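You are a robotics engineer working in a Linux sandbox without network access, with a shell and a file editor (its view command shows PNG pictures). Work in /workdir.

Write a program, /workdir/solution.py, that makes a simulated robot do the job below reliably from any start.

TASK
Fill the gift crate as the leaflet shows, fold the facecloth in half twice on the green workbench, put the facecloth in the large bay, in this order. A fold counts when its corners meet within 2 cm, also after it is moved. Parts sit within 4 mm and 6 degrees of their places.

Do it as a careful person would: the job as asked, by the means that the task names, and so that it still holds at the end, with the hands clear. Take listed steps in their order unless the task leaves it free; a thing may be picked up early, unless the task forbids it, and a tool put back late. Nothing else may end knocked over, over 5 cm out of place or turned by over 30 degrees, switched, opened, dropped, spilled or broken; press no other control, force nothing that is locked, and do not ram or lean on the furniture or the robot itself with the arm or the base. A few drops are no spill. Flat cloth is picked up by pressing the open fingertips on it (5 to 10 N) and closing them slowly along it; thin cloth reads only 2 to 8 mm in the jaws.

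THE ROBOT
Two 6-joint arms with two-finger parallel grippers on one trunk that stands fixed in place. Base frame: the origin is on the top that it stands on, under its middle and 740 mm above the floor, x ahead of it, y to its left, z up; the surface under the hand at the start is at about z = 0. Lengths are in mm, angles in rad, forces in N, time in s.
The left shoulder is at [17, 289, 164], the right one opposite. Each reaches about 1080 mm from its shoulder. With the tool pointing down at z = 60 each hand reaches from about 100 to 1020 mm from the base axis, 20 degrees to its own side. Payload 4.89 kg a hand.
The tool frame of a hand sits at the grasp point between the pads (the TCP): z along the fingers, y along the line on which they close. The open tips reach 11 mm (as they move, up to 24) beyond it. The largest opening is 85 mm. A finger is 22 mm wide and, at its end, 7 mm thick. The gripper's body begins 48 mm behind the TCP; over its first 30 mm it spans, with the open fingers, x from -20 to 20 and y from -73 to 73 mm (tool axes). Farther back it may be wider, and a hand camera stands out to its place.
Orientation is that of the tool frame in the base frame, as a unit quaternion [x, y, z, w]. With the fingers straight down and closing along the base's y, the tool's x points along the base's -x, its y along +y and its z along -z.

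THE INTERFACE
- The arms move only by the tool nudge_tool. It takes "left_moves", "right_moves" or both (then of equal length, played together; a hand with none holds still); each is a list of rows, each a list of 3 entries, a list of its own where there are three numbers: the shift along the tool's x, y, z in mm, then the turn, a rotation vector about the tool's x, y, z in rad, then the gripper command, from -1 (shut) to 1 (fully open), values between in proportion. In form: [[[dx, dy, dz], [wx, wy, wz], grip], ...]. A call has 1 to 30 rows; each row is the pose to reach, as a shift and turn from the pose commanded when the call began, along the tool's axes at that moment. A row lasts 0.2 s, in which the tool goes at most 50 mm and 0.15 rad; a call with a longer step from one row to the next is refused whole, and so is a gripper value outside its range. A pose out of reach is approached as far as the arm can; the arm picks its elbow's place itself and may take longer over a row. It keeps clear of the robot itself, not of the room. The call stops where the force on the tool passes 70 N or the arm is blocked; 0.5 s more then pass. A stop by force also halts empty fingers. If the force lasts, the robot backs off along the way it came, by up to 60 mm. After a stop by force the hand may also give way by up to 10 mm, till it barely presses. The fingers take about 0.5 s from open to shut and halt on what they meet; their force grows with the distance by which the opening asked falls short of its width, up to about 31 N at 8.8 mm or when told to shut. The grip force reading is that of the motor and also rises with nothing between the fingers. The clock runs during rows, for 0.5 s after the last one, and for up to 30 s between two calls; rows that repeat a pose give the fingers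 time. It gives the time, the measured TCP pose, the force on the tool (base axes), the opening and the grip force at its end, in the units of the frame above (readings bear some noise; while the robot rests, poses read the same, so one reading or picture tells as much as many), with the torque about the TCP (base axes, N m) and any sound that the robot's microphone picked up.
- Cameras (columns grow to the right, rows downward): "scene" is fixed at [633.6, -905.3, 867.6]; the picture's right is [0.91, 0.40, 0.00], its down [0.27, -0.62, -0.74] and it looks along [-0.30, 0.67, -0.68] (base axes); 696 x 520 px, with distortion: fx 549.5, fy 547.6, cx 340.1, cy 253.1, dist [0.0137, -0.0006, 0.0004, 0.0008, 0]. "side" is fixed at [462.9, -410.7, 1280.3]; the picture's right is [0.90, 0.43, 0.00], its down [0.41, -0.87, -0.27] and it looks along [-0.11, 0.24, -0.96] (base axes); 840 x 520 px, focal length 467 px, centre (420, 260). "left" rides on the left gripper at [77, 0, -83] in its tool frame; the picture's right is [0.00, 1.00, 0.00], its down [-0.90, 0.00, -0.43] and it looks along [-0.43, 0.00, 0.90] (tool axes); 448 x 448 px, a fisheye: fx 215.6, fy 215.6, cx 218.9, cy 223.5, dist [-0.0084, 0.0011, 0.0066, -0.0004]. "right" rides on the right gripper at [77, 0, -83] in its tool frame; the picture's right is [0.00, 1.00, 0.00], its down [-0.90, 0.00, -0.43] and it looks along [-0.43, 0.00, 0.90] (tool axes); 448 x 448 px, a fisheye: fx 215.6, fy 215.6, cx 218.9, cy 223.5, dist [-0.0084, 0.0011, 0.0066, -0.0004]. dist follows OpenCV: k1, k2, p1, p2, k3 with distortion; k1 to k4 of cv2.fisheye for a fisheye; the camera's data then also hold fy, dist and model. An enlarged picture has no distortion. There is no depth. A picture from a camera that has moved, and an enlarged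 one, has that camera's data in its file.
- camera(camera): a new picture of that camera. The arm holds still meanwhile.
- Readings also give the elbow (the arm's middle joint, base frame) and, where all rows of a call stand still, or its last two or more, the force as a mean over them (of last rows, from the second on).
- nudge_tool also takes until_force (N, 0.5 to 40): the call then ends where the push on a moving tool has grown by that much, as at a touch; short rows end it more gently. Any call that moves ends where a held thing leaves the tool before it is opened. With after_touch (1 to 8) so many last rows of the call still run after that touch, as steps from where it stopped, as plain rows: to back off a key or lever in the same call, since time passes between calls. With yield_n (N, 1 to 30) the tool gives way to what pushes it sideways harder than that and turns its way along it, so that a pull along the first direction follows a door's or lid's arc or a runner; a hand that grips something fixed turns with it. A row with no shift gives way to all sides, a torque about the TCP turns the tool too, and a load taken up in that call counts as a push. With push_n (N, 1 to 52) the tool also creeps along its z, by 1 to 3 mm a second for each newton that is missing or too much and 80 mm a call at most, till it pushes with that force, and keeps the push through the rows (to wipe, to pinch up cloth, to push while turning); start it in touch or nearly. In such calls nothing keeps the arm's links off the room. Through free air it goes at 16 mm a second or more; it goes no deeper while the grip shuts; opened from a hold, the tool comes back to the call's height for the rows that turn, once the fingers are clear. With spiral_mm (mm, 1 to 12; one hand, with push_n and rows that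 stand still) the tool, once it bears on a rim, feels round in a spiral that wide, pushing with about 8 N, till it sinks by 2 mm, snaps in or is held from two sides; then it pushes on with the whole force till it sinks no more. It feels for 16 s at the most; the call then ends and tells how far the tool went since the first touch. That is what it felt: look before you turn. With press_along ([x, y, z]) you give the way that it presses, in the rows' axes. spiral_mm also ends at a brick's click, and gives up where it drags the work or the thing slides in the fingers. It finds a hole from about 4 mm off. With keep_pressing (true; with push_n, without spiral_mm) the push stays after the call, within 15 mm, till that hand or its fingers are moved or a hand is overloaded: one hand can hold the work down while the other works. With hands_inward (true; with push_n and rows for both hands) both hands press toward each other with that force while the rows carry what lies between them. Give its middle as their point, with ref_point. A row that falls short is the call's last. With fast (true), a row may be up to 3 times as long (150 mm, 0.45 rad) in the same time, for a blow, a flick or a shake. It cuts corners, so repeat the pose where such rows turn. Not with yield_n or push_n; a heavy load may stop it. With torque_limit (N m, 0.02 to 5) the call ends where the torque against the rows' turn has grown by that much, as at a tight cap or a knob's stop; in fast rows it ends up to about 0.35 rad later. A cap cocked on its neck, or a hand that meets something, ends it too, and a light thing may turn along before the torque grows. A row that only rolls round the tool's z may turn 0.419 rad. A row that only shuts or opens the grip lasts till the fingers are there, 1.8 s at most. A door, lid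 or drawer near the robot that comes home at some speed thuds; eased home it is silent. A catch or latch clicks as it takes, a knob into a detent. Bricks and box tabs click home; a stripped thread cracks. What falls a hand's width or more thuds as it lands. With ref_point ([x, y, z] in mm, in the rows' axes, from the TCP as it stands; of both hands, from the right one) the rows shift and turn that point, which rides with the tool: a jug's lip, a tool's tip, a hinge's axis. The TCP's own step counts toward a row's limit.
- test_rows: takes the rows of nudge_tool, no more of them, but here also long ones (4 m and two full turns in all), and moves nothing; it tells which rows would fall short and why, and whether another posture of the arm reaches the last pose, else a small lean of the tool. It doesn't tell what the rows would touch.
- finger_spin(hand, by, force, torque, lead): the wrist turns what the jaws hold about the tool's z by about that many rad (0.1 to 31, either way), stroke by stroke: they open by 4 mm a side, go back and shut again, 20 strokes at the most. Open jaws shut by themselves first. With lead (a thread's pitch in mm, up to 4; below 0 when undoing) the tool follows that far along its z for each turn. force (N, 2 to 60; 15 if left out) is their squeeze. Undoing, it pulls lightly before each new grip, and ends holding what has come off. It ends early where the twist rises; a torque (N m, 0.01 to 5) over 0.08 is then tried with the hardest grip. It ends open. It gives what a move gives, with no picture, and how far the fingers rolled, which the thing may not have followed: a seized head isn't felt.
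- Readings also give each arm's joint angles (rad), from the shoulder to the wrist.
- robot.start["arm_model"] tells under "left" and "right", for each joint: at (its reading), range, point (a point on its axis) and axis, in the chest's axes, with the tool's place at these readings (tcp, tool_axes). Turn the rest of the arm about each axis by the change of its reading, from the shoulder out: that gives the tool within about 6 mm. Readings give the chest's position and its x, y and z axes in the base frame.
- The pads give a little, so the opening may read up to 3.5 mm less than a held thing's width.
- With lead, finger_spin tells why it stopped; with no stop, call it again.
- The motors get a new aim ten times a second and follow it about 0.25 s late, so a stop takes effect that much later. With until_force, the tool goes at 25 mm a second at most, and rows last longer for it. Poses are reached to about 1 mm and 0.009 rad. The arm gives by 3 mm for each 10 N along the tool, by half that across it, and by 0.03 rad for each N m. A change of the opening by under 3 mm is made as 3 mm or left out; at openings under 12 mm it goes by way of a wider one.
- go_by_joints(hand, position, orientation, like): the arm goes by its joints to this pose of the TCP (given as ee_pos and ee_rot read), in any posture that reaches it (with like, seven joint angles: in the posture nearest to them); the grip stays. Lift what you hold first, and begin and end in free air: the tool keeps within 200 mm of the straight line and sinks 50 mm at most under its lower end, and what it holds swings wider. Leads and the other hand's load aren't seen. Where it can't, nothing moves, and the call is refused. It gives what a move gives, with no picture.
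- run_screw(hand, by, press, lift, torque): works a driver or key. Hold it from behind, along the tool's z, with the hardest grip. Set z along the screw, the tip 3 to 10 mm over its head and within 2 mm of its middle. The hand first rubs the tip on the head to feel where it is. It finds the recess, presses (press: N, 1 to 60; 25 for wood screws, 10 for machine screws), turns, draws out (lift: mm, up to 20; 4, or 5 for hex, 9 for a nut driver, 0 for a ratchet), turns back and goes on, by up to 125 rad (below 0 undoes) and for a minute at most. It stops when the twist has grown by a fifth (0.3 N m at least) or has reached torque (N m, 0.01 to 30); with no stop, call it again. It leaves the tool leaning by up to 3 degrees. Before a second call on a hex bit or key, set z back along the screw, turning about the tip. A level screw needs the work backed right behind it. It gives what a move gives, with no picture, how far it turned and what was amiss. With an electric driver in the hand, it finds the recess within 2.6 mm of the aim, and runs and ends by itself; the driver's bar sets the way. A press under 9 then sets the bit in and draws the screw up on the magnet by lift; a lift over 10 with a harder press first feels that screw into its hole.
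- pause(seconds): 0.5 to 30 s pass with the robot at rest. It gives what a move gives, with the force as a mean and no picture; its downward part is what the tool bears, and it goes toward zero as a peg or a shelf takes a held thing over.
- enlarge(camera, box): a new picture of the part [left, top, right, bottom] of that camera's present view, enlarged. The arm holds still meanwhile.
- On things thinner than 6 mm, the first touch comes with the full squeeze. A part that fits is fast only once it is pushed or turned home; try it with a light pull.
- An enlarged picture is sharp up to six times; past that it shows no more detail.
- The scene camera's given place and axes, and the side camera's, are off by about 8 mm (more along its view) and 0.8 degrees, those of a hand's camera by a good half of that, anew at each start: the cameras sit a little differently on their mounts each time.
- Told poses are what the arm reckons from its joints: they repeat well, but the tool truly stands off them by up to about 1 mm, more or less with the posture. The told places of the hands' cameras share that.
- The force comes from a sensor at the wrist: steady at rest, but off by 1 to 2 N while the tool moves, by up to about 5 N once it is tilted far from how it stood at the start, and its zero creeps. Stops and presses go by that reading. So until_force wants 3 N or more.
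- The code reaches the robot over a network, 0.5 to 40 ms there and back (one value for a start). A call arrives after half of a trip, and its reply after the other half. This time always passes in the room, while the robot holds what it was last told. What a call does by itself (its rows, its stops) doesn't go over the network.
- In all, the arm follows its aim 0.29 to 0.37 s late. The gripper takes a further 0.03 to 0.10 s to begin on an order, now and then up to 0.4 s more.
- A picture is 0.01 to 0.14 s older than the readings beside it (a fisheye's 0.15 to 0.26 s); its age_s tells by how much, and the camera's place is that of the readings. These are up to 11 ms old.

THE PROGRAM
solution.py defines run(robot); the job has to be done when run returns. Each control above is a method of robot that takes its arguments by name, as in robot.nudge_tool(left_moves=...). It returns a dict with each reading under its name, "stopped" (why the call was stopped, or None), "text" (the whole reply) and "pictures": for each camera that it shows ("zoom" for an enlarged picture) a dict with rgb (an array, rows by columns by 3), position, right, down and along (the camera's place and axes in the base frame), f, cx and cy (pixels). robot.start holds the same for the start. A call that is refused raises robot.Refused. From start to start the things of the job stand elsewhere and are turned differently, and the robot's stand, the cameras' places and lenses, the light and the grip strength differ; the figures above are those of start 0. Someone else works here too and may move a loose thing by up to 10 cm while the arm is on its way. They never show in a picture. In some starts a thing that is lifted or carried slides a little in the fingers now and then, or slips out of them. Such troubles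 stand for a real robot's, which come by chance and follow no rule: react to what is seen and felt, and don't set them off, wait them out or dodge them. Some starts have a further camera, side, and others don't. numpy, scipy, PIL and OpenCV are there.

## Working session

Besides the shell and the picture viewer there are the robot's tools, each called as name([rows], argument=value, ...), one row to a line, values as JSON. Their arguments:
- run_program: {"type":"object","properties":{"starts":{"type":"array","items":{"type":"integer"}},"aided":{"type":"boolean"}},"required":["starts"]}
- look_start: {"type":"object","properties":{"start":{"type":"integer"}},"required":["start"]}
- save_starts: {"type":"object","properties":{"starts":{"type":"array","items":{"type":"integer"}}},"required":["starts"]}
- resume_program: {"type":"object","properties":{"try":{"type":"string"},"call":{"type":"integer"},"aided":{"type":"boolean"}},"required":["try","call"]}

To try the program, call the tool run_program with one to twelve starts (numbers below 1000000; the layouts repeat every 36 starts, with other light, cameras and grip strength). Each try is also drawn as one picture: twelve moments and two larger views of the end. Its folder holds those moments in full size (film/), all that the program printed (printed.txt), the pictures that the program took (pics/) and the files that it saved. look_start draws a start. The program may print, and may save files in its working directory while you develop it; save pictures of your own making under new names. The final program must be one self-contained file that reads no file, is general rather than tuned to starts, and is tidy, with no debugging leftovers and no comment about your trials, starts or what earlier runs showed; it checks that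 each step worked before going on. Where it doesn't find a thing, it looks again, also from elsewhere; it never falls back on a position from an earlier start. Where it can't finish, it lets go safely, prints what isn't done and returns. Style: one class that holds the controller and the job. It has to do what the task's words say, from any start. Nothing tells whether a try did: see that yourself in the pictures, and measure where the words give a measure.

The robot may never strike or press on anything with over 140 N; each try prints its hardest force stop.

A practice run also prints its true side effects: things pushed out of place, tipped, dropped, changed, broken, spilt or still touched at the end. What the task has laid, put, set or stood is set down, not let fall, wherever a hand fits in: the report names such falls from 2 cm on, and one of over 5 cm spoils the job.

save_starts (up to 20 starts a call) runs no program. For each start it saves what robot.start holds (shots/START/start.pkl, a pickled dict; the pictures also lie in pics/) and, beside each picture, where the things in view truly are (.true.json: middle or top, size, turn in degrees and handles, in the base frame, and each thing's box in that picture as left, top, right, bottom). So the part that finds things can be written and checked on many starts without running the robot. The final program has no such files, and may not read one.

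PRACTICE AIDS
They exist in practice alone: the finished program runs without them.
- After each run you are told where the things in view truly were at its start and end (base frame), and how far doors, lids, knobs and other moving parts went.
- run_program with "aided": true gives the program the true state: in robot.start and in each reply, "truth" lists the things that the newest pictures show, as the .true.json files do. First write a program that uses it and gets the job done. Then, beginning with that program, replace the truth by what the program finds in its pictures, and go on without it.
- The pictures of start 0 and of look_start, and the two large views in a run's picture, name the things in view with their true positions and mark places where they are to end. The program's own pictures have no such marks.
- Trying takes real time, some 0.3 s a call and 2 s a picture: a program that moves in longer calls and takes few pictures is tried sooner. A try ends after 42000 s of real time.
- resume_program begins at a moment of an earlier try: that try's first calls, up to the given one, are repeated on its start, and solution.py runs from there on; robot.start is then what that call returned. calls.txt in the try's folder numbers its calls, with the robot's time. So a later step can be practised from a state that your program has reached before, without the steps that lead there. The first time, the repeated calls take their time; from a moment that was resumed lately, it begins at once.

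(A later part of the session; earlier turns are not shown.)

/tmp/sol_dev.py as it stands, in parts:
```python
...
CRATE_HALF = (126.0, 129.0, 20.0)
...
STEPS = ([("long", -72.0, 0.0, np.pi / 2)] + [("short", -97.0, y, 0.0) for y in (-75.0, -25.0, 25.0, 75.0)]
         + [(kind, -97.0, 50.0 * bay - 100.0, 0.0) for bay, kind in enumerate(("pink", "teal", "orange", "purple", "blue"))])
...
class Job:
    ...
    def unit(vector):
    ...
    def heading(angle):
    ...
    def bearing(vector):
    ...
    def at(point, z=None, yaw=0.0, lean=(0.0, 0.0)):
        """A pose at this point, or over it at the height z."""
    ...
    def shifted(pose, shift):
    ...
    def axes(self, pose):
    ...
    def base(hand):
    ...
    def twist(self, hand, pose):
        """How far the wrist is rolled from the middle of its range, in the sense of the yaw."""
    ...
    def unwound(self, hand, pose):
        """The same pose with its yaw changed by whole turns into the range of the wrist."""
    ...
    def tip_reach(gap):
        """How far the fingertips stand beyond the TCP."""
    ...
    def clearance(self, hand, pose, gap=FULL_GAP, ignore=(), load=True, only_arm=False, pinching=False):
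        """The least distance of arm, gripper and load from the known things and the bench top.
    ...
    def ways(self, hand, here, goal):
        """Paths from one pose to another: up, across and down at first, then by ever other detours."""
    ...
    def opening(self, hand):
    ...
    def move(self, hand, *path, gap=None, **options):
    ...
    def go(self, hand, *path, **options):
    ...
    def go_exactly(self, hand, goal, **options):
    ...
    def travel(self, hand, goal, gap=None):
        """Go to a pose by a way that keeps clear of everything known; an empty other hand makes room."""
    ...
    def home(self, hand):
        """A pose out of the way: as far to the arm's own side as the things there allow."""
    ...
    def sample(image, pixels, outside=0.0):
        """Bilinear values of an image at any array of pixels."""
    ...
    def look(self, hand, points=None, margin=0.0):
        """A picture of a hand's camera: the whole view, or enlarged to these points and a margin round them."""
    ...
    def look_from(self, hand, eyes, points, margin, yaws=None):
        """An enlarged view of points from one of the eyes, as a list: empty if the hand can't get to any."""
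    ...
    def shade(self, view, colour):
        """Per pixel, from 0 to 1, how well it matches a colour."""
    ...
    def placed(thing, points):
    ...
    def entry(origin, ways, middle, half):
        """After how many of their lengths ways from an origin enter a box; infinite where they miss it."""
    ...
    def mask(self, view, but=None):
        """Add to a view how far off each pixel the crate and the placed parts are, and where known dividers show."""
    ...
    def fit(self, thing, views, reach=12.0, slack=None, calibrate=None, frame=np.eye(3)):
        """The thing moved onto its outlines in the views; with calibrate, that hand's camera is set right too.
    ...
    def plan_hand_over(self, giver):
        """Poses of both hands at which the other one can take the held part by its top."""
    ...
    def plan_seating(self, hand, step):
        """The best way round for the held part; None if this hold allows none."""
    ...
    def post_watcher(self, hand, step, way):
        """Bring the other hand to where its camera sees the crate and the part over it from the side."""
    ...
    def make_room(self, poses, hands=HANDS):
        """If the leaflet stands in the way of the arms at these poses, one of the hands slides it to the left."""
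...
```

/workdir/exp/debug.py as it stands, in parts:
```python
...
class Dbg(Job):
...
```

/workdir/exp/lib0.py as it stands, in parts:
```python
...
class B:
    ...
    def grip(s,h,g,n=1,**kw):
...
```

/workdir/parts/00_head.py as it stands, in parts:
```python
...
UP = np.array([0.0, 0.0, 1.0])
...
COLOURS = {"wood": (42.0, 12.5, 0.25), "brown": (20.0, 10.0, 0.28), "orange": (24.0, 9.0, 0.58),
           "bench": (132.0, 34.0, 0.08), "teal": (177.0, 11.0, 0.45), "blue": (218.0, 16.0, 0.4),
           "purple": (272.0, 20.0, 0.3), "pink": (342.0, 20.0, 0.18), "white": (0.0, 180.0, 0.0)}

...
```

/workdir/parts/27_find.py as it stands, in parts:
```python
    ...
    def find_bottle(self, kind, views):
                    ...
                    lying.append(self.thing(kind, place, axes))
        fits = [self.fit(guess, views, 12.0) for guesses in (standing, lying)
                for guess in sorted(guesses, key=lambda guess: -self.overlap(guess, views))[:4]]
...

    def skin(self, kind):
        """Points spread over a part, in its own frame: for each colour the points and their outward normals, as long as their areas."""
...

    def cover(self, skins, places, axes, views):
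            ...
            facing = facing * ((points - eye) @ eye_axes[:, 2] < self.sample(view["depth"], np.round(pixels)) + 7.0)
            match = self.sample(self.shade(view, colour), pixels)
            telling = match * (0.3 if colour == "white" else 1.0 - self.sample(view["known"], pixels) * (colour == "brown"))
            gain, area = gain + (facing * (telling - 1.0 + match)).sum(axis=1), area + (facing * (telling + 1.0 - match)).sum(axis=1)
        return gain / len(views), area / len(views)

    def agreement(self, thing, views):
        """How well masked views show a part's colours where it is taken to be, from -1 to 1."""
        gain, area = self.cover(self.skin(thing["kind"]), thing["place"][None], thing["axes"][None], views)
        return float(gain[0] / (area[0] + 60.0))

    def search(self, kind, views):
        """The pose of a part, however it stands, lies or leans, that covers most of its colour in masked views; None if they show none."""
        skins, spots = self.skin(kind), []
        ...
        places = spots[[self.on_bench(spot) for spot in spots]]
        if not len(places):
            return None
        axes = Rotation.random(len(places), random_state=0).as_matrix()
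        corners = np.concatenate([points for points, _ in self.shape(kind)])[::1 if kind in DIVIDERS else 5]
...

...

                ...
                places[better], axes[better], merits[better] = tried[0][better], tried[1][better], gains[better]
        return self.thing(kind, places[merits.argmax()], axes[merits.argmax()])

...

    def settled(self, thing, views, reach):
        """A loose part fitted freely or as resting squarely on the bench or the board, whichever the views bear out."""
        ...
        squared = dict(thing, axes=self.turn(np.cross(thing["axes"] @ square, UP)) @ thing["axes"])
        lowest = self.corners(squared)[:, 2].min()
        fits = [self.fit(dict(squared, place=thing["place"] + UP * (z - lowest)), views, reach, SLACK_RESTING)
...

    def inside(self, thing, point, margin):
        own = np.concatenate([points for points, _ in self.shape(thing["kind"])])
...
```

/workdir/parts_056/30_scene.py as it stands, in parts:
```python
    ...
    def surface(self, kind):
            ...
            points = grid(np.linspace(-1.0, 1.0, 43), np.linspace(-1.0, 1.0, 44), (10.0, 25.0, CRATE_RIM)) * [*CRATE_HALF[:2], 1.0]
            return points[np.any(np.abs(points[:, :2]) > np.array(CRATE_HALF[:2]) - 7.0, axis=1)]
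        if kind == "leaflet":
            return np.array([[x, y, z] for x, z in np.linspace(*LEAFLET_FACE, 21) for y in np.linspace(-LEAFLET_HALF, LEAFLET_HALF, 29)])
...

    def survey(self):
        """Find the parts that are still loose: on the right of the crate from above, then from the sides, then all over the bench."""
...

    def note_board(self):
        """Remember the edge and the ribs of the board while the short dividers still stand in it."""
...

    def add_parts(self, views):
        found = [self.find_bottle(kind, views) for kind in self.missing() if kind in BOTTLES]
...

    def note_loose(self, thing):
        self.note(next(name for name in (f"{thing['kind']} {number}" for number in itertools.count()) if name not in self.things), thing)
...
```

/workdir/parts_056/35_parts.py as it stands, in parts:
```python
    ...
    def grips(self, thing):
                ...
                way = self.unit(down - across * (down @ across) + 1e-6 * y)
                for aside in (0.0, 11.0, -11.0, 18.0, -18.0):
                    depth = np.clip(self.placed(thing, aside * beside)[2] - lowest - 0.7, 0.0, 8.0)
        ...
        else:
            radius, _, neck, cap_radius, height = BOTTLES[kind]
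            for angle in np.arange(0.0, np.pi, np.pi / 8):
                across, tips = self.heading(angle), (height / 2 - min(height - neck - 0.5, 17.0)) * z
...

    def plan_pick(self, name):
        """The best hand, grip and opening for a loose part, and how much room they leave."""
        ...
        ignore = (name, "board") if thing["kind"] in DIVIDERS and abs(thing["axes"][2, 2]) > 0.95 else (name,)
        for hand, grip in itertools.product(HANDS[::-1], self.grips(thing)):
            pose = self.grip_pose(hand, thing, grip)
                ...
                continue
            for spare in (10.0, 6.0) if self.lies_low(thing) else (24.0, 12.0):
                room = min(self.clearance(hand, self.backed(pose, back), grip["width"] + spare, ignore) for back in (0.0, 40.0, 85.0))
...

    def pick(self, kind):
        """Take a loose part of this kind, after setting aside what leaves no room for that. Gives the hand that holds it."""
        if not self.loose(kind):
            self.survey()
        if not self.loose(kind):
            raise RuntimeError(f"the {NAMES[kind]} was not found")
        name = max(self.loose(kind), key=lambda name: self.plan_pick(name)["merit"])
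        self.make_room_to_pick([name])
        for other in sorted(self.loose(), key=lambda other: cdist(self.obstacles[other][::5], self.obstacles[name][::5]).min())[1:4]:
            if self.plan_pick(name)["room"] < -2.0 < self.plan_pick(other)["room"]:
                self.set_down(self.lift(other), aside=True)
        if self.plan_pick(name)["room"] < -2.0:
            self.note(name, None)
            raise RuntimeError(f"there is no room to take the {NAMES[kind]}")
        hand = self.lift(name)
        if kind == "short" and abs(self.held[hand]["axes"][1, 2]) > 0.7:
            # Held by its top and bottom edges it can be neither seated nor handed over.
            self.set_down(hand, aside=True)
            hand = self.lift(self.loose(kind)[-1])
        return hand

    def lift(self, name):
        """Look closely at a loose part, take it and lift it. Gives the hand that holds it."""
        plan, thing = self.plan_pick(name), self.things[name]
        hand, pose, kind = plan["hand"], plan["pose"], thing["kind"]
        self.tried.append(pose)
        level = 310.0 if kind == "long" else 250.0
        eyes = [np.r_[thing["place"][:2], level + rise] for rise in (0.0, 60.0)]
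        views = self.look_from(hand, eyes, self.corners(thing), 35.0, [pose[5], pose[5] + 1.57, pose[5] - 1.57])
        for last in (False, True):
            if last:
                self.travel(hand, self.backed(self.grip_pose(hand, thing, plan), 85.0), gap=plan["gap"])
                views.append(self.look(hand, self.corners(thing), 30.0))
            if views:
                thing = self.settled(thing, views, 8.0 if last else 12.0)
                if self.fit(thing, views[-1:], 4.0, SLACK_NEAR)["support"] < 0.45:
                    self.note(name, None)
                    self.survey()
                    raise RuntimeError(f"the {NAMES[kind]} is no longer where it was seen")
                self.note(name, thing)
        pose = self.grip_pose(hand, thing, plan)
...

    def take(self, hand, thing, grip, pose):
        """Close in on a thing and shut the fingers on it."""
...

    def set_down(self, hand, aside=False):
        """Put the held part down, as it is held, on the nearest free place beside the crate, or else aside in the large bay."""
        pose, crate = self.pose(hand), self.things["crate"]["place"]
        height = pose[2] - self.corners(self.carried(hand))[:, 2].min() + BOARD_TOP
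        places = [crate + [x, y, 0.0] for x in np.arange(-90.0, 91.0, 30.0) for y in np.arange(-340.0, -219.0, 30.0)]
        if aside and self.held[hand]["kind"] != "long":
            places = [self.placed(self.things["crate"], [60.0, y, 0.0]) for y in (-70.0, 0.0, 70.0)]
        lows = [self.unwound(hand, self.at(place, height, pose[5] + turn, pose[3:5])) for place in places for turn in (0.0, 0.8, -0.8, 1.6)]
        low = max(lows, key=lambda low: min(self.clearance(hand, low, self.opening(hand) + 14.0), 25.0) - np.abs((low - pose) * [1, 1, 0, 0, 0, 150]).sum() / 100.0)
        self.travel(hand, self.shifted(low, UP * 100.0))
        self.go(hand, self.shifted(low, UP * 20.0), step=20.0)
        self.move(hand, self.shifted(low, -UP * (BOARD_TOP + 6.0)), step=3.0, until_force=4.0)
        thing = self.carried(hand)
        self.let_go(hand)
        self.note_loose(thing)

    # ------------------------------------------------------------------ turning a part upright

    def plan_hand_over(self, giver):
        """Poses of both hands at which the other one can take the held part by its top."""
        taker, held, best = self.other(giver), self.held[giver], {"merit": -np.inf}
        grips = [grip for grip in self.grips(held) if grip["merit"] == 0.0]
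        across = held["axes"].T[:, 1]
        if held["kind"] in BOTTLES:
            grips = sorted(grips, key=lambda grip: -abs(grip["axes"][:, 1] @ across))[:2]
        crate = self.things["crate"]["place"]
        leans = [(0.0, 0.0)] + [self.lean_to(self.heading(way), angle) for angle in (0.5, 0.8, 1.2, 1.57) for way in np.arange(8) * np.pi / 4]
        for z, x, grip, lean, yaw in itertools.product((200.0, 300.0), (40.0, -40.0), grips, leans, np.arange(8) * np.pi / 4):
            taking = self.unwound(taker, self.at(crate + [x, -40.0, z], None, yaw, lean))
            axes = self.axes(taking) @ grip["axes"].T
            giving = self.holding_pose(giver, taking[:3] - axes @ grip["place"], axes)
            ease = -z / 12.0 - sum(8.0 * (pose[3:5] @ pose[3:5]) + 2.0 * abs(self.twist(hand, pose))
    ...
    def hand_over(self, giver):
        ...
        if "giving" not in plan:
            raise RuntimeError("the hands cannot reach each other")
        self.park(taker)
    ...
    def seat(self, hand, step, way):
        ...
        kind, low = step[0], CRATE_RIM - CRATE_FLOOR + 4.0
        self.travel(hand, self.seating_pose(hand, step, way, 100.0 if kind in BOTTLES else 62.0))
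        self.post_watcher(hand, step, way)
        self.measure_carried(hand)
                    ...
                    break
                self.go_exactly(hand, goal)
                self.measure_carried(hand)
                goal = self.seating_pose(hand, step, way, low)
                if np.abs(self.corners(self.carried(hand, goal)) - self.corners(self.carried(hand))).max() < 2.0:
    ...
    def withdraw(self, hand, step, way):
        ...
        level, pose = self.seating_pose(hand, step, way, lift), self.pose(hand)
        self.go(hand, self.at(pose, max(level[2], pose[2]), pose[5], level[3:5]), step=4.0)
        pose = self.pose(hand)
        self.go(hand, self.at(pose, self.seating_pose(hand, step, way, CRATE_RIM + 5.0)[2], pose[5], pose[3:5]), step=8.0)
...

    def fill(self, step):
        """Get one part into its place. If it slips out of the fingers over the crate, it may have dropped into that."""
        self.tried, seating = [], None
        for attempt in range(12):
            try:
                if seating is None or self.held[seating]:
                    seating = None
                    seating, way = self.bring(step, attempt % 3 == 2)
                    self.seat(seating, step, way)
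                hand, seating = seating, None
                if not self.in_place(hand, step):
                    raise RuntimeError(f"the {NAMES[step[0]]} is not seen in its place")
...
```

View /workdir/view/a.png

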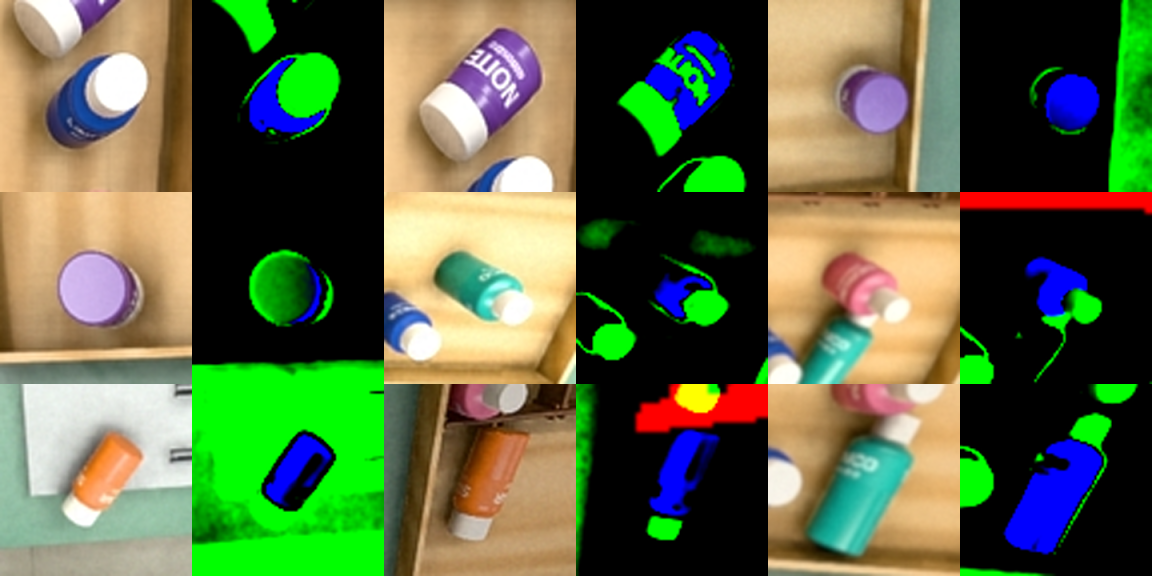

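```bash
cd /workdir/tools; python3 - <<'E'
from ed import *
sub('00_head.py','"teal": (177.0, 11.0, 0.45)','"teal": (175.0, 13.0, 0.45)')
sub('00_head.py','"purple": (272.0, 20.0, 0.3)','"purple": (272.0, 20.0, 0.23)')
# region score: lettering and gloss tell little against a bottle
between('27_find.py','            match = self.sample(self.shade(view, colour), pixels)\n            telling','        return gain / len(views)','''            match = self.sample(self.shade(view, colour), pixels)
            against = 1.0 - match
            if colour == "brown":
                match = match * (1.0 - self.sample(view["known"], pixels))
            elif colour == "white":
                match = 0.3 * match
            else:
                against = against * (0.6 - 0.4 * self.sample(self.shade(view, "white"), pixels))
            gain, area = gain + (facing * (match - against)).sum(axis=1), area + (facing * (match + against)).sum(axis=1)
''')
between('27_find.py','        fits = [self.fit(guess, views, 12.0) for guesses in (standing, lying)','    def skin(','''        guesses = [guess for guesses in (standing, lying) for guess in sorted(guesses, key=lambda guess: -self.overlap(guess, views))[:4]]
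        fits = [self.fit(guess, views, 12.0) for guess in guesses + self.search(kind, views)]
        for _ in range(2):
            fits = sorted(filter(self.rests, fits), key=lambda thing: -thing["support"] - 0.5 * self.overlap(thing, views))[:1]
            fits += [self.fit(self.reversed(thing), views, 8.0) for thing in fits]
        return next((thing for thing in fits[:1] if thing["support"] > 0.45), None)

    def reversed(self, bottle):
        """A bottle with its cap at the other end of the same body."""
        _, shoulder, neck, _, height = BOTTLES[bottle["kind"]]
        return dict(bottle, place=self.placed(bottle, UP * ((shoulder + neck) / 2 - height)), axes=bottle["axes"] * [1.0, -1.0, -1.0])

''')
sub('27_find.py','''that covers most of its colour in masked views; None if they show none."""''','''that covers most of its colour in masked views; as a list, empty if none does."""''')
sub('27_find.py','''        if not len(places):
            return None
''','''        if not len(places):
            return []
''')
sub('27_find.py','        return self.thing(kind, places[merits.argmax()], axes[merits.argmax()])','        return [self.thing(kind, places[merits.argmax()], axes[merits.argmax()])] if merits.max() > 150.0 else []')
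between('27_find.py','    def settled(self','        lowest = self.corners(squared)','''    def squared(self, thing):
        """A part turned to the nearest way in which it can rest on level ground."""
        up = thing["axes"][2]
        if thing["kind"] in BOTTLES and abs(up[2]) < 0.7:
            square = self.unit(up * [1.0, 1.0, 0.0])
        else:
            square = np.sign(up) * (np.abs(up) == np.abs(up).max())
        swing = np.cross(thing["axes"] @ square, UP)
        return dict(thing, axes=self.turn(self.unit(swing) * np.arcsin(np.linalg.norm(swing))) @ thing["axes"])

    def settled(self, thing, views, reach):
        """A loose part fitted freely or as resting squarely on the bench or the board, whichever the views bear out."""
        thing = self.slid(self.fit(thing, views, reach, SLACK_NEAR), views)
        squared = self.squared(thing)
''')
sub('27_find.py','    def inside(self, thing, point, margin):','''    def find_stray(self, kind, views, guesses=()):
        """A part that may lie anyhow, in masked views; None if they don't show it."""
        if kind in BOTTLES:
            return next((self.settled(thing, views, 8.0) for thing in [self.find_bottle(kind, views)] if thing), None)
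        found = self.search(kind, views)
        found += [self.settled(guess, views, 5.0) for guess in [*found, *guesses]]
        merits = [self.agreement(thing, views) + 0.5 * thing["support"] if self.rests(thing) else 0.0 for thing in found]
        return found[np.argmax(merits)] if max(merits, default=0.0) > 0.65 else None

    def inside(self, thing, point, margin):''')

between('30_scene.py','    def survey(self):','    def note_board(','''    def survey(self, dropped=False):
        """Find the loose parts: after a drop first in the crate; on its right from above and from the sides; then all over the bench."""
        crate_x, crate_y, _ = self.things["crate"]["place"]
        rounds = [((crate_x, 0.0), (150.0, 150.0), (("right", -90.0, -130.0, 350.0), ("right", 70.0, 0.0, 350.0), ("right", -90.0, 130.0, 350.0))),
                  ((470.0, -330.0), (290.0, 230.0), (("right", -110.0, -60.0, 540.0), ("right", 140.0, 70.0, 540.0), ("right", 90.0, -130.0, 540.0))),
                  ((470.0, -290.0), (220.0, 170.0), (("right", 40.0, -240.0, 380.0), ("right", 210.0, -40.0, 400.0), ("right", 30.0, 210.0, 400.0))),
                  ((470.0, 0.0), (260.0, 260.0), (("right", -10.0, -100.0, 540.0), ("left", 150.0, 30.0, 540.0), ("left", -20.0, 130.0, 540.0))),
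                  ((470.0, 330.0), (290.0, 230.0), (("left", -70.0, 90.0, 540.0), ("left", 140.0, -70.0, 540.0)))]
        doubted = self.loose()
        for (x, aside), halves, stations in rounds[0 if dropped else 1:]:
            middle, views = np.array([x, crate_y + aside, 0.0]), []
            for hand, *eye in stations:
                eye = middle + eye + self.chance.uniform(-20.0, 20.0, 3)
                eyes = [eye - [x, y, z] for z in (0.0, 60.0) for y in (0.0, 80.0) for x in (0.0, 60.0, -60.0)]
                views += self.look_from(hand, eyes, self.patch(middle + UP * 20.0, *halves), 20.0)
            for view in views:
                self.widen_bench(view)
            for name in [name for name in doubted if views and np.all(np.abs(self.things[name]["place"] - middle)[:2] < halves)]:
                doubted.remove(name)
                if self.fit(self.things[name], views, 4.0, SLACK_NEAR)["support"] < 0.45:
                    self.note(name, None)
            if views:
                self.add_parts(views, dropped)
            if not self.missing():
                return

    def inspect(self, hand, name):
        """Look at a loose part closely from three sides and find it anew. Gives the views."""
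        thing, views = self.things[name], []
        far = 1.3 if thing["kind"] == "long" else 1.0
        for angle in np.array([-1.57, 0.0, 1.57]) + self.spot(self.things["crate"])[2]:
            eyes = [thing["place"] + far * (120.0 * self.heading(angle + swing) + UP * z) for z in (240.0, 310.0) for swing in (0.0, 0.5, -0.5, np.pi)]
            views += [self.mask(view, name) for view in self.look_from(hand, eyes, self.corners(thing), 40.0)]
        self.note(name, self.find_stray(thing["kind"], views, [thing]) if views else None)
        if name not in self.things:
            raise RuntimeError(f"the {NAMES[thing['kind']]} is no longer where it was seen")
        return views

''')
between('30_scene.py','    def add_parts(self, views):','    def note_loose(','''    def add_parts(self, views, dropped):
        """Note the missing parts that the views show."""
        views = [self.mask(view) for view in views]
        if any(kind in DIVIDERS for kind in self.missing()):
            known = [self.goal(step) for step in self.seated] + [self.things[name] for name in self.loose()]
            for thing in self.find_dividers(views):
                if (thing["kind"] in self.missing() and not any(self.inside(other, thing["place"], 8.0) for other in known)
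                        and (not dropped or self.agreement(thing, views) > 0.4)):
                    self.note_loose(self.settled(thing, views, 8.0))
        for kind in self.missing():
            if kind in DIVIDERS:
                views = [self.mask(view) for view in views]
            thing = self.find_stray(kind, views) if dropped or kind in BOTTLES else None
            if thing:
                self.note_loose(thing)

''')

# grips
between('35_parts.py','''                for aside in (0.0, 11.0, -11.0, 18.0, -18.0):''','''        else:
            radius, _, neck''','''                for aside, off in itertools.product((0.0, 11.0, -11.0, 18.0, -18.0), (0.0, 8.0, -8.0) if abs(down @ beside) > 0.7 else (0.0,)):
                    depth = np.clip(self.placed(thing, aside * beside)[2] - lowest - 0.7, 0.0, 8.0)
                    ways.append((aside * beside + off * np.cross(across, way) + depth * way, way, across, 2 * half,
                                 merit - abs(aside) / 4 - abs(off) / 2))
''')
between('35_parts.py','    def plan_pick(self, name):','        for hand, grip in itertools.product(HANDS[::-1]','''    def plan_pick(self, name, shift=0.0, without=None):
        """The best hand, grip and opening for a loose part, and how much room they leave; also were it shifted, or another part gone."""
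        thing, best = dict(self.things[name], place=self.things[name]["place"] + shift), {"room": -1000.0, "merit": -np.inf}
        ignore = (name, without, "board") if thing["kind"] in DIVIDERS and abs(thing["axes"][2, 2]) > 0.95 else (name, without)
''')
sub('35_parts.py','for spare in (10.0, 6.0) if self.lies_low(thing)','for spare in (16.0, 10.0, 6.0) if self.lies_low(thing)')
between('35_parts.py','    def pick(self, kind):','    def take(self, hand','''    def pick(self, kind):
        """Take a loose part of this kind, first of all one that has dropped into the crate. Gives the hand that holds it."""
        if kind in self.missing():
            self.survey(dropped=True)
        if not self.loose(kind):
            raise RuntimeError(f"the {NAMES[kind]} was not found")
        name = max(self.loose(kind), key=lambda name: (self.inside(self.things["crate"], self.things[name]["place"], 22.0), self.plan_pick(name)["merit"]))
        self.make_room_to_pick([name])
        views = []
        for _ in range(3):
            plan = self.plan_pick(name)
            if self.tried or plan["room"] < -2.0:
                views = self.inspect(plan.get("hand", "right"), name)
            if not (views and (self.clear_round(name) or self.drag(name))):
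                break
            self.tried.append(np.zeros(6))
        else:
            raise RuntimeError(f"the {NAMES[kind]} has to be looked at again")
        if self.plan_pick(name)["room"] < -2.0:
            raise RuntimeError(f"there is no room to take the {NAMES[kind]}")
        return self.lift(name, views)

    def clear_round(self, name):
        """Set aside the neighbour that leaves no room to take a part. False if there is none."""
        room = self.plan_pick(name)["room"]
        for other in sorted(self.loose(), key=lambda other: cdist(self.obstacles[other][::5], self.obstacles[name][::5]).min())[1:4]:
            if room < -2.0 and self.plan_pick(name, without=other)["room"] > room + 2.0 and self.plan_pick(other)["room"] > -2.0:
                self.set_down(self.lift(other), aside=True)
                return True
        return False

    def free_shifts(self, name):
        """Level shifts that lead a lying part into nothing, those that end farthest from all things first."""
        corners = self.corners(self.things[name])
        sides = ConvexHull(corners[:, :2]).equations
        points = np.concatenate([cloud for other, cloud in self.obstacles.items() if other != name])
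        points = points[(np.linalg.norm(points - corners.mean(axis=0), axis=1) < 220.0) & (points[:, 2] > corners[:, 2].min() - 1.0)]

        def apart(shift):
            return ((points - shift)[:, :2] @ sides[:, :2].T + sides[:, 2]).max(axis=1)

        shifts = [far * self.things["crate"]["axes"] @ self.heading(angle) for far in (18.0, 36.0) for angle in np.arange(8) * np.pi / 4]
        shifts = [shift for shift in shifts if self.bench_room(corners + shift) > 10.0
                  and all(np.all(apart(share * shift) > min(apart(0.0).min(initial=1.0), 1.0) - 1.5) for share in (0.25, 0.5, 0.75, 1.0))]
        return sorted(shifts, key=lambda shift: np.exp(-apart(shift) / 12.0).sum())

    def drag(self, name):
        """Press the shut fingertips on a lying part and draw it to where it is easier to take. False if there is no need or no way."""
        thing, plan = self.things[name], self.plan_pick(name)
        if abs(thing["axes"][2, 2]) > 0.85 or (plan["room"] > 4.0 and not any(self.alike(plan["pose"], pose) for pose in self.tried)):
            return False
        merits = [(self.plan_pick(name, shift)["merit"], shift) for shift in self.free_shifts(name)[:4]]
        merit, shift = max(merits, key=lambda entry: entry[0], default=(-np.inf, None))
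        if not merit > plan["merit"] + (0.0 if plan["room"] < -2.0 else 6.0):
            return False
        rise = BOTTLES[thing["kind"]][0] if thing["kind"] in BOTTLES else 2.0
        middle = self.placed(thing, -10.0 * UP * (thing["kind"] in BOTTLES)) + UP * (rise + self.tip_reach(0.0))
        presses = [(hand, self.unwound(hand, self.at(middle + ahead * self.unit(shift), None, self.bearing(shift) + yaw)))
                   for hand in HANDS for ahead in (0.0, 7.0) for yaw in np.arange(8) * np.pi / 4]

        def room(press):
            return min(self.clearance(press[0], self.shifted(press[1], way), 0.0, (name,)) for way in (0.0 * UP, shift, 70.0 * UP))

        hand, pose = max(presses, key=lambda press: min(room(press), 8.0) - abs(self.twist(*press)) - np.linalg.norm(press[1][:3] - self.base(press[0])) / 100.0)
        if room((hand, pose)) < 0.0:
            return False
        self.travel(hand, self.shifted(pose, UP * 90.0), gap=0.0)
        self.go(hand, self.shifted(pose, UP * 35.0), step=20.0)
        self.move(hand, self.shifted(pose, -UP * 15.0), step=3.0, until_force=4.0)
        pose = self.pose(hand)
        self.move(hand, *[pose] * 6, self.shifted(pose, shift), step=3.0, push_n=5.0)
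        self.note(name, dict(thing, place=thing["place"] + shift / (2.0 if thing["kind"] in BOTTLES else 1.0)))
        self.go(hand, self.shifted(self.pose(hand), UP * 110.0), step=20.0)
        return True

    def lift(self, name, views=()):
        """Look closely at a loose part, if these views have not just done so, take it and lift it. Gives the hand that holds it."""
        plan, thing = self.plan_pick(name), self.things[name]
        hand, pose, kind = plan["hand"], plan["pose"], thing["kind"]
        self.tried.append(pose)
        eyes = [np.r_[thing["place"][:2], (310.0 if kind == "long" else 250.0) + rise] for rise in (0.0, 60.0)]

        def check(views, reach):
            seen = self.settled(thing, views, reach)
            if self.fit(seen, views[-1:], 4.0, SLACK_NEAR)["support"] < 0.45 and self.agreement(seen, views[-1:]) < 0.5:
                raise RuntimeError(f"the {NAMES[kind]} is no longer where it was seen")
            self.note(name, seen)
            return seen

        if not views:
            views = [self.mask(view, name) for view in self.look_from(hand, eyes, self.corners(thing), 35.0, pose[5] + np.array([0.0, 1.57, -1.57]))]
            thing = check(views, 12.0) if views else thing
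        self.travel(hand, self.backed(self.grip_pose(hand, thing, plan), 85.0), gap=plan["gap"])
        thing = check([*views, self.mask(self.look(hand, self.corners(thing), 30.0), name)], 8.0)
        self.take(hand, thing, plan, self.grip_pose(hand, thing, plan))
        self.note(name, None)
        self.go(hand, self.shifted(self.pose(hand), UP * 25.0), step=8.0)
        self.go(hand, self.shifted(self.pose(hand), UP * 85.0), step=25.0)
        self.check_hold(hand)
        return hand

''')
between('35_parts.py','    def set_down(self, hand, aside=False):','    # ------------------------------------------------------------------ turning a part upright','''    def set_down(self, hand, aside=False):
        """Put the held part down on a free place beside the crate or in the large bay, which is preferred for setting it aside."""
        self.check_hold(hand)
        pose, crate = self.pose(hand), self.things["crate"]
        thing = self.squared(self.carried(hand, self.at(pose, None, pose[5])))
        rest = UP * (thing["place"][2] - self.corners(thing)[:, 2].min() + BOARD_TOP)
        places = [(crate["place"] + [x, y, 0.0], 0.0) for x in np.arange(-120.0, 121.0, 40.0) for y in np.arange(-420.0, -219.0, 40.0)]
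        if thing["kind"] != "long":
            places += [(self.placed(crate, [x, y, 0.0]), 15.0 if aside else -15.0) for x in (10.0, 50.0) for y in (-65.0, 0.0, 65.0)]
        best, gap = (-np.inf, None), self.opening(hand) + 14.0
        for (place, merit), turn in itertools.product(places, (0.0, 0.8, -0.8, 1.6)):
            low = self.holding_pose(hand, place + rest, self.turn(UP * turn) @ thing["axes"])
            room = min(self.clearance(hand, low, gap), self.bench_room(place) - 80.0)
            merit += min(room, 35.0) - np.abs((low - pose) * [1, 1, 0, 0, 0, 150]).sum() / 100.0
            if room > 2.0 and merit > best[0]:
                best = (merit, low)
        if best[1] is None:
            raise RuntimeError(f"there is no free place for the {NAMES[thing['kind']]}")
        low = best[1]
        self.travel(hand, self.shifted(low, UP * 110.0))
        self.check_hold(hand)
        self.move(hand, self.shifted(low, UP * 15.0), step=5.0, until_force=6.0)
        self.move(hand, self.shifted(low, -UP * (BOARD_TOP + 8.0)), step=3.0, until_force=4.0)
        thing = self.carried(hand)
        if self.pose(hand)[2] > low[2] + 16.0:
            self.obstacles["felt"] = self.corners(thing)
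            raise RuntimeError(f"something is under the {NAMES[thing['kind']]}")
        self.let_go(hand)
        self.note_loose(thing)

''')
sub('35_parts.py','''        grips = [grip for grip in self.grips(held) if grip["merit"] == 0.0]
        across = held["axes"].T[:, 1]
''','''        across = held["axes"].T[:, 1]
        grips = [grip for grip in self.grips(held) if grip["merit"] == 0.0 and abs(grip["axes"][:, 2] @ across) < 0.7]
''')
sub('35_parts.py','''            raise RuntimeError("the hands cannot reach each other")''','''            self.set_down(giver, aside=True)
            raise RuntimeError("the other hand cannot get at the part as it was held")''')
sub('35_parts.py','''        self.travel(hand, self.seating_pose(hand, step, way, 100.0 if kind in BOTTLES else 62.0))
''','''        hover = self.seating_pose(hand, step, way, 100.0 if kind in BOTTLES else 62.0)
        # The way leads over the large bay, not over the parts that are in their places.
        beside = self.shifted(hover, 100.0 * self.things["crate"]["axes"][:, 0])
        if kind != "long" and step[2] > -70.0 and np.linalg.norm((self.pose(hand) - hover)[:2]) > 60.0 and self.clearance(hand, beside, self.gap[hand]) > 20.0:
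            self.travel(hand, beside)
            self.check_hold(hand)
        self.travel(hand, hover)
        self.check_hold(hand)
''')
sub('35_parts.py','''            self.go_exactly(hand, goal)
            if self.lower(''','''            self.go_exactly(hand, goal)
            self.check_hold(hand)
            if self.lower(''')
sub('35_parts.py','''        self.go(hand, self.at(pose, max(level[2], pose[2]), pose[5], level[3:5]), step=4.0)
''','''        lean = pose[3:5] + np.clip(level[3:5] - pose[3:5], -0.25, 0.25)
        self.move(hand, self.at(pose, max(level[2], pose[2]), pose[5], lean), step=4.0, until_force=20.0)
''')
between('35_parts.py','    def fill(self, step):','                if not self.in_place(hand, step):','''    def fill(self, step):
        """Get one part into its place; wherever it drops on the way, it is taken up again."""
        self.tried = []
        for attempt in range(14):
            try:
                hand, way = self.bring(step, attempt % 3 == 2)
                self.seat(hand, step, way)
''')
E
grep -n "in_place\|tried" ../parts/*.py | head -30; grep -n "def work_jaws" -A22 ../parts/40_cloth.py
```

```text
../parts/00_head.py:94:        self.tried = []
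../parts/27_find.py:165:                tried = places + steps[:, :3] * 0.7, axes @ self.turn(steps[:, 3:] * swing / 25.0)
../parts/27_find.py:166:                gains = merit(*tried)
../parts/27_find.py:168:                places[better], axes[better], merits[better] = tried[0][better], tried[1][better], gains[better]
../parts/35_parts.py:61:                    - 8.0 * sum(self.alike(pose, other) for other in self.tried))
../parts/35_parts.py:84:            if self.tried or plan["room"] < -2.0:
../parts/35_parts.py:88:            self.tried.append(np.zeros(6))
../parts/35_parts.py:122:        if abs(thing["axes"][2, 2]) > 0.85 or (plan["room"] > 4.0 and not any(self.alike(plan["pose"], pose) for pose in self.tried)):
../parts/35_parts.py:152:        self.tried.append(pose)
../parts/35_parts.py:455:    def in_place(self, hand, step):
../parts/35_parts.py:478:        self.tried = []
../parts/35_parts.py:483:                if not self.in_place(hand, step):
315:    def work_jaws(self, hands, gap, still, **options):
316-        """Open or shut the fingers slowly; the finger on one side stays where it is."""
317-        moves, first = {hand + "_moves": [] for hand in hands}, dict(self.gap)
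318-        for share, hand in itertools.product(np.arange(-3, 13) / 8, hands):
319-            self.gap[hand] = first[hand] + (gap - first[hand]) * float(np.clip(share - 0.125, 0.0, 1.0))
320-            shift = np.sign(self.tool(hand)[1][:, 1] @ still) * (first[hand] - gap) / 2
321-            moves[hand + "_moves"].append(self.row(hand, (0.0, np.clip(share, 0.0, 1.0) * shift, 0.0)))
322-        if self.call("nudge_tool", **moves, **options)["stopped"]:
323-            self.set_gap(hands, gap, rows=2)
324-
325-    def release_path(self, line, ahead, height, way=1.0):
326-        """Stops that set a held edge down at a place before a line, and then sweep the flap that was in the fingers onward."""
327-        return [(line, ahead + way * onward, height + rise) for onward, rise in ((0.0, 0.0), (14.0, 1.0), (26.0, 14.0), (28.0, 85.0))]
328-
329-    def lay_down(self, stances):
330-        """Go through stances that end with those of a release path, and let the cloth go on the way."""
331-        self.lead(stances[:-3], 12.0)
332-        self.set_gap(list(stances[0]), RELEASE_GAP, rows=3)
333-        self.lead(stances[-3:], 12.0)
334-
335-    def spread_path(self, width, shorter=0.0):
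336-        """Stations that hang the cloth over the far end of the lane and draw it down along that."""
337-        length = CLOTH_SIDE - PINCH_INSET - PINCH_GAP / 2
```

```bash
cd /workdir/tools; python3 - <<'E'
from ed import *
between('35_parts.py','''        views = []
        for _ in range(3):
            plan = self.plan_pick(name)''','''        if self.plan_pick(name)["room"] < -2.0:
            raise''','''        views = []
        for _ in range(4 if self.tried or self.plan_pick(name)["room"] < -2.0 else 0):
            views = self.inspect(name)
            if not (self.clear_round(name) or self.drag(name)):
                break
            views = []
''')
sub('35_parts.py','self.set_down(self.lift(other), aside=True)','self.set_down(self.lift(other, self.inspect(other)), aside=True)')
sub('35_parts.py',' and step[2] > -70.0 and ',' and ')
sub('35_parts.py','push_n=5.0','push_n=4.0')
sub('30_scene.py','def inspect(self, hand, name):','def inspect(self, name):')
sub('30_scene.py','''        thing, views = self.things[name], []
        far =''','''        thing, hand, views = self.things[name], self.plan_pick(name).get("hand", "right"), []
        far =''')
sub('30_scene.py','''            return points[np.any(np.abs(points[:, :2]) > np.array(CRATE_HALF[:2]) - 7.0, axis=1)]
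''','''            ribs = grid([9.0 - CRATE_HALF[0]], [step[2] + side for step in STEPS[1:5] for side in (-5.0, 5.0)], (10.0, 25.0))
            return np.r_[points[np.any(np.abs(points[:, :2]) > np.array(CRATE_HALF[:2]) - 7.0, axis=1)], ribs]
''')
E
cat t_c.py; sed -n 1,60p t_s.py | head -50
```

```text
# offline crate-phase dry run: leaflet slide, calibration poses, pick rooms, seat ways, watcher, hand-over
from fake import *
for s in map(int, sys.argv[1:]):
    j = scene(s); o = ['%2d' % s]; t0 = time.time()
    if 'leaflet' not in j.things: j.note('leaflet', j.thing('leaflet', j.things['crate']['place'] + [-325, -55, 0], j.turn([0, 0, -0.12])))
    j.note_leaflet(j.spot(j.things['leaflet']) - [6, 0, 0]); loose = {n: j.things[n] for n in j.loose()}
    for n in loose: j.note(n, None)
    j.robot = Fake(j); j.now = dict(j.robot.st); L = j.things['leaflet']; j.leaflet_home = j.spot(L)
    j.measure_leaflet = lambda h: o.append('slid %s %s' % (h[0], (j.spot(j.things['leaflet']) - j.leaflet_home)[:2].round()))
    j.look = lambda *a: None; pk = j.park; np_ = [0]
    def park(h): np_[0] += not j.parked(h); pk(h)
    j.park = park
    try:
        if s % 36 == 6: p = j.home('right'); j.robot.st['right_ee_pos'] = list(p[:3]); j.now = dict(j.robot.st)
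        j.travel('left', j.over('left', (490, 60), 540., 0., .3))
        reaches = ([-97.0, 100.0, 60.0], [20.0, 0.0, 190.0], [100.0, -250.0, 30.0], [60.0, -400.0, 30.0])
        j.make_room([("right", j.at(j.things["crate"]["place"] + r)) for r in reaches], ["left"]); j.park('left')
        n = 0; side = -1
        for x, y, z, yaw in ((-30.0, 150.0, 470.0, 0.2), (70.0, -110.0, 430.0, -1.4), (20.0, 0.0, 270.0, -2.9), (10.0, 30.0, 260.0, -1.5), (0.0, 0.0, 265.0, 0.1), (10.0, 40.0, 330.0, 1.2)):
            n += len(j.look_from('right', [j.things["crate"]["place"] + [x + out, side * y, z + rise] for rise in (0.0, 50.0) for out in (0.0, 50.0)], j.rim(), 25., [side * yaw, side * yaw * .8]))
        o.append('cal %d' % n)
        for k, t in loose.items(): j.note(k, t)
        j.make_room_to_pick(j.loose())
        for step in S.STEPS:
            kind = step[0]
            if not j.loose(kind): o.append('%s?' % kind); j.seated.append(step); j.note('crate', j.things['crate']); continue
            plans = {n: j.plan_pick(n) for n in j.loose(kind)}; n = max(plans, key=lambda n: plans[n]['merit']); p = plans[n]; h = p['hand']; T = j.things[n]
            if p['room'] < 4: o.append('%s room %.0f' % (kind, p['room']))
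            j.travel(h, j.backed(p['pose'], 85.), gap=p['gap']); j.note(n, None)
            j.held[h] = dict(j.thing(kind, -p['axes'].T @ p['place'], p['axes'].T), width=p['width']); j.gap[h] = p['width']; j.move(h, j.shifted(p['pose'], S.UP * 110))
            if j.plan_seating(h, step) is None:
                q = j.plan_hand_over(h); k = j.other(h); j.park(k); j.travel(h, q['giving']); tp = j.grip_pose(k, j.carried(h), q); j.travel(k, j.backed(tp, 110.), gap=q['gap']); j.move(k, tp)
                o.append('ho %s z%.0f' % (kind, tp[2])); j.held[k] = dict(j.thing(kind, -q['axes'].T @ q['place'], q['axes'].T), width=q['width']); j.held[h] = None; j.gap[k] = q['width']
                j.move(h, j.backed(j.pose(h), 90.)); j.park(h); h = k
            way = j.plan_seating(h, step)
            if way is None: o.append('NOSEAT ' + kind)
            else: j.travel(h, j.seating_pose(h, step, way, 100.)); j.post_watcher(h, step, way)
            if kind == 'short' and np.linalg.norm(p['pose'][3:5]) > .3: o.append('swung')
            j.held[h] = None; j.seated.append(step); j.note('crate', j.things['crate'])
    except (RuntimeError, KeyError) as e: o.append('FAIL %s %s %s' % (e, [(f.name, f.line[-70:]) for f in traceback.extract_tb(e.__traceback__)[:-1]], [j.pose(h).round(1) for h in S.HANDS]))
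    print(*o, 'parks %d' % np_[0], '%.0fs' % (time.time() - t0), sep=' | ', flush=True)
from fake import *
import itertools
for s in map(int, sys.argv[1:]):
    j = cloth_scene(s); j.robot = Fake(j); j.now = dict(j.robot.st); L = j.things['leaflet']; o = ['%2d' % s]; t0 = time.time(); j.report = lambda *a: None
    j.measure_leaflet = lambda h: o.append('slid by ' + h)
    try:
        for h in S.HANDS: p = j.home(h); j.robot.st[h + '_ee_pos'] = list(p[:3]); j.robot.st[h + '_ee_rot'] = [0, 1, 0, 0]
        j.now = dict(j.robot.st)
        j.leaflet_home = j.spot(L); j.make_room_to_fold(); o += [(j.things['leaflet']['place'] - L['place'])[:2].round(), 'lane', j.lane.round(1), round(j.bench_free(j.lane, 300)), [round(j.bench_free(x, 150)) for x in j.strips], 'sp', [int(bool(j.plan_lead([j.lane_station(j.lane, 252, 0, 282)] + j.spread_path(252, k)))) for k in (0, 60)]]
        j.see_ends = lambda h, e, *a: e
        if len(sys.argv) < 9 or True:
            j.park('right'); lower = j.first_fold(j.free_hem(outl(j.ahead_of(j.lane, 296, 250)+ 0))) if j.free_hem(outl(j.ahead_of(j.lane, 296, 296))) is None else j.first_fold(j.free_hem(outl(j.ahead_of(j.lane, 296, 296)))); o.append('f1')
            j.park('right'); e = j.edge(lower); Q = j.ahead_of(e, 300, 143)
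            o.append('unfold %d' % any(j.spread_plans([j.as_tips(*lower)], True)))
            S.TWO_LAYERS = 99; o.append(j.second_fold(Q)); S.TWO_LAYERS = 0; o.append(j.second_fold(Q)); j.park('right'); C = np.roll(j.ahead_of(j.moved_edge(e, -77), 146, 143), -1, 0)
            o.append('reopen %s' % any(j.tug_plans(j.into_lane(outl(C), -j.heading(e[2]) - j.heading(e[2] + 1.57)))))
            cr = j.things['crate']; bay = outl(j.ahead_of(np.r_[j.placed(cr, [27, -75, 0])[:2], j.bearing(cr['axes'][:, 0])], 146, 146)); o.append('out of bay %s' % any(j.tug_plans(j.into_lane(bay, j.heading(-1.57)))))
            j.put_away(C); o.append('away')
            j.return_leaflet(); o.append('back')
    except RuntimeError as e: o.append('FAIL %s' % e)
    print(*o, '%.0fs' % (time.time() - t0), flush=True)
```

```bash
cd /workdir/tools; python3 - <<'E'
s=open('t_c.py').read()
s=s.replace("else: j.travel(h, j.seating_pose(h, step, way, 100.)); j.post_watcher(h, step, way)","""else:
                hover = j.seating_pose(h, step, way, 100. if kind in S.BOTTLES else 62.); beside = j.shifted(hover, 100.0 * j.things["crate"]["axes"][:, 0])
                if kind != 'long' and np.linalg.norm((j.pose(h) - hover)[:2]) > 60:
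                    if j.clearance(h, beside, j.gap[h]) > 20: j.travel(h, beside)
                    else: o.append('direct')
                j.travel(h, hover); j.post_watcher(h, step, way)""")
open('t_c.py','w').write(s)
E
cat > t_st.py <<'E'
# offline: strays in awkward places -> drag, pick, hand-over, seat
from fake import *
def strays(j):
    R=lambda *v: j.turn(np.array(v,float)); flat=R(np.pi/2,0,0); ly=R(0,np.pi/2,0); h=np.pi/2
    yield 2,'short',(-97,-50,7),flat; yield 2,'short',(-97,-50,7),R(0,0,h)@flat; yield 1,'short',(-97,-103,7),flat; yield 1,'short',(-100,-99,7),R(0,0,h)@flat
    yield 4,'short',(-97,103,7),flat; yield 4,'short',(-97,46,7),flat; yield 3,'short',(-110,20,22),R(0,0,h)@R(.5,0,0); yield 3,'short',(-84,20,22),R(0,0,h)@R(-.5,0,0)
    yield 3,'short',(-97,-13,22),R(.5,0,0); yield 3,'short',(-97,-7,17),R(1,0,0)
    yield 2,'short',(96,-104,7),flat; yield 2,'short',(30,104,7),R(0,0,.1)@flat; yield 2,'short',(-46,0,7),flat; yield 2,'short',(20,-149,2),flat; yield 2,'short',(100,100,7),R(0,0,h)@flat
    yield 8,'purple',(43,89,33),R(np.pi,0,0); yield 8,'purple',(98,100,33),R(np.pi,0,0); yield 8,'purple',(99,0,25.5),R(0,0,h)@ly; yield 6,'teal',(70,102,25),ly
    yield 7,'orange',(-46,0,25),R(0,0,h)@ly; yield 5,'pink',(-97,-50,47),np.eye(3); yield 5,'pink',(-97,-70,59),R(0,0,h)@ly; yield 9,'blue',(-97,100,44),R(np.pi,0,0); yield 8,'purple',(-97,50,33),R(np.pi,0,0)
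    yield 0,'long',(100,0,10),R(0,0,h)@flat; yield 0,'long',(-101,0,10),R(0,0,h)@flat
for s in map(int, sys.argv[1:]):
  j0 = scene(s)
  for done,kind,p,A in strays(j0):
    j = scene(s); t0=time.time(); o=[]
    j.bench=np.array([[-50,-650],[740,-650],[740,520],[-50,520]],np.float32)
    j.robot = Fake(j); j.now = dict(j.robot.st); j.leaflet_home = j.spot(j.things['leaflet']); j.measure_leaflet=lambda h: o.append('slid'); j.look=lambda *a: None
    for h in S.HANDS: q = j.home(h); j.robot.st[h + '_ee_pos'] = list(q[:3]); j.robot.st[h + '_ee_rot'] = [0, 1, 0, 0]
    j.now = dict(j.robot.st); j.check_hold=lambda h: None
    j.make_room([("right", j.at(j.things["crate"]["place"] + r)) for r in ([-97.0, 100.0, 60.0], [20.0, 0.0, 190.0], [100.0, -250.0, 30.0], [60.0, -400.0, 30.0])], ["left"]); j.park('left'); o=[]
    for st in S.STEPS[:done+1]:
        for n in j.loose(st[0])[:1]: j.note(n,None)
    j.seated=S.STEPS[:done]; C=j.things['crate']; j.note('crate',C); step=S.STEPS[done]; j.note('x 0',j.thing(kind,j.placed(C,p),C['axes']@A)); n='x 0'
    try:
      for rep in range(3):
        j.make_room_to_pick([n]); o.append('room %.0f'%j.plan_pick(n)['room'])
        for _ in range(3):
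            a=j.things[n]['place']
            if not j.drag(n): break
            o.append('drag %s %.0f'%(((j.things[n]['place']-a)@C['axes'])[:2].round(),j.plan_pick(n)['room']))
        q=j.plan_pick(n); h=q['hand']
        if q['room']<-2: o.append('NOROOM'); break
        o.append('%s w%d+%d'%(h[0],q['width'],q['gap']-q['width'])); j.travel(h, j.backed(q['pose'], 85.), gap=q['gap']); j.note(n, None)
        j.held[h] = dict(j.thing(kind, -q['axes'].T @ q['place'], q['axes'].T), width=q['width']); j.gap[h] = q['width']; j.move(h, j.shifted(q['pose'], S.UP * 110))
        if j.plan_seating(h, step) is not None: o.append('seat'); break
        r=j.plan_hand_over(h)
        if 'giving' in r: o.append('ho %.1f'%np.linalg.norm(r['giving'][3:5])); break
        before=set(j.loose()); j.set_down(h,aside=True); n=(set(j.loose())-before).pop(); T=j.things[n]; T['place'][2]-=j.corners(T)[:,2].min()-5; j.note(n,T); o.append('down %s'%((T['place']-C['place'])@C['axes']).round())
      else: o.append('STUCK')
    except RuntimeError as e: o.append('FAIL %s'%e)
    print(s,kind,p,*o,'%.0fs'%(time.time()-t0),flush=True)
E
export OMP_NUM_THREADS=1 OPENBLAS_NUM_THREADS=1; (timeout 560 python3 t_st.py 4 > /tmp/a0.txt 2>&1 &  timeout 560 python3 t_c.py 0 5 9 20 27 29 32 34 > /tmp/a1.txt 2>&1; wait); cat /tmp/a0.txt /tmp/a1.txt | cut -c1-200
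```

```text
4 short (-97, -50, 7) room 1 l w45+16 ho 0.8 5s
4 short (-97, -50, 7) room 4 drag [-0. 36.] 8 l w45+16 ho 0.8 6s
4 short (-97, -103, 7) room 1 r w45+16 ho 0.8 5s
4 short (-100, -99, 7) room 1 drag [-0. 36.] 6 r w45+16 ho 0.8 7s
4 short (-97, 103, 7) room 1 l w45+16 ho 0.8 5s
4 short (-97, 46, 7) room 1 l w45+16 ho 0.8 7s
4 short (-110, 20, 22) room 7 l w45+12 ho 1.1 14s
4 short (-84, 20, 22) room 7 l w45+12 ho 1.1 13s
4 short (-97, -13, 22) room 5 l w45+24 ho 1.1 13s
4 short (-97, -7, 17) room 1 l w45+16 ho 0.9 8s
4 short (96, -104, 7) room 0 drag [-36.   0.] 10 r w45+16 ho 0.8 8s
4 short (30, 104, 7) room 18 l w45+16 ho 0.4 4s
4 short (-46, 0, 7) room 27 l w36+16 down [10.  0.  7.] room 20 l w45+16 ho 0.8 4s
4 short (20, -149, 2) room 17 r w45+16 ho 0.8 3s
4 short (100, 100, 7) room 1 drag [  0. -36.] 8 l w45+16 ho 0.8 6s
4 purple (43, 89, 33) room 8 l w40+23 seat 2s
4 purple (98, 100, 33) room 8 l w41+24 down [50.  0. 33.] room 25 l w40+23 seat 9s
4 purple (99, 0, 25.5) room 6 l w41+24 ho 0.8 4s
4 teal (70, 102, 25) room 5 l w40+24 ho 0.8 2s
4 orange (-46, 0, 25) room 3 drag [13. 13.] 3 drag [18. -0.] 9 l w39+24 ho 0.8 7s
4 pink (-97, -50, 47) room 33 l w20+24 seat 0s
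4 pink (-97, -70, 59) room 15 r w38+24 ho 0.8 1s
4 blue (-97, 100, 44) room 29 l w39+24 down [10. 65. 44.] room 11 l w27+24 seat 9s
4 purple (-97, 50, 33) room 8 l w41+24 down [10. 65. 33.] room 9 l w40+23 seat 9s
4 long (100, 0, 10) room 6 l w11+16 ho 0.8 2s
4 long (-101, 0, 10) room 5 l w11+16 ho 0.8 2s
 0 | slid l [  0. 120.] | cal 6 | ho purple z200 | parks 5 | 9s
 5 | slid l [ 0. 40.] | cal 5 | ho long z200 | ho pink z200 | parks 9 | 13s
 9 | slid l [ 0. 60.] | cal 5 | long room -2 | ho long z200 | parks 4 | 12s
20 | slid l [  0. 100.] | cal 6 | ho pink z200 | parks 5 | 10s
27 | slid l [ 0. 40.] | cal 5 | parks 2 | 7s
29 | slid l [  0. 120.] | cal 6 | ho teal z200 | parks 5 | 10s
32 | slid l [ 0. 80.] | cal 5 | ho pink z200 | ho purple z200 | parks 8 | 9s
34 | cal 5 | parks 1 | 6s
```

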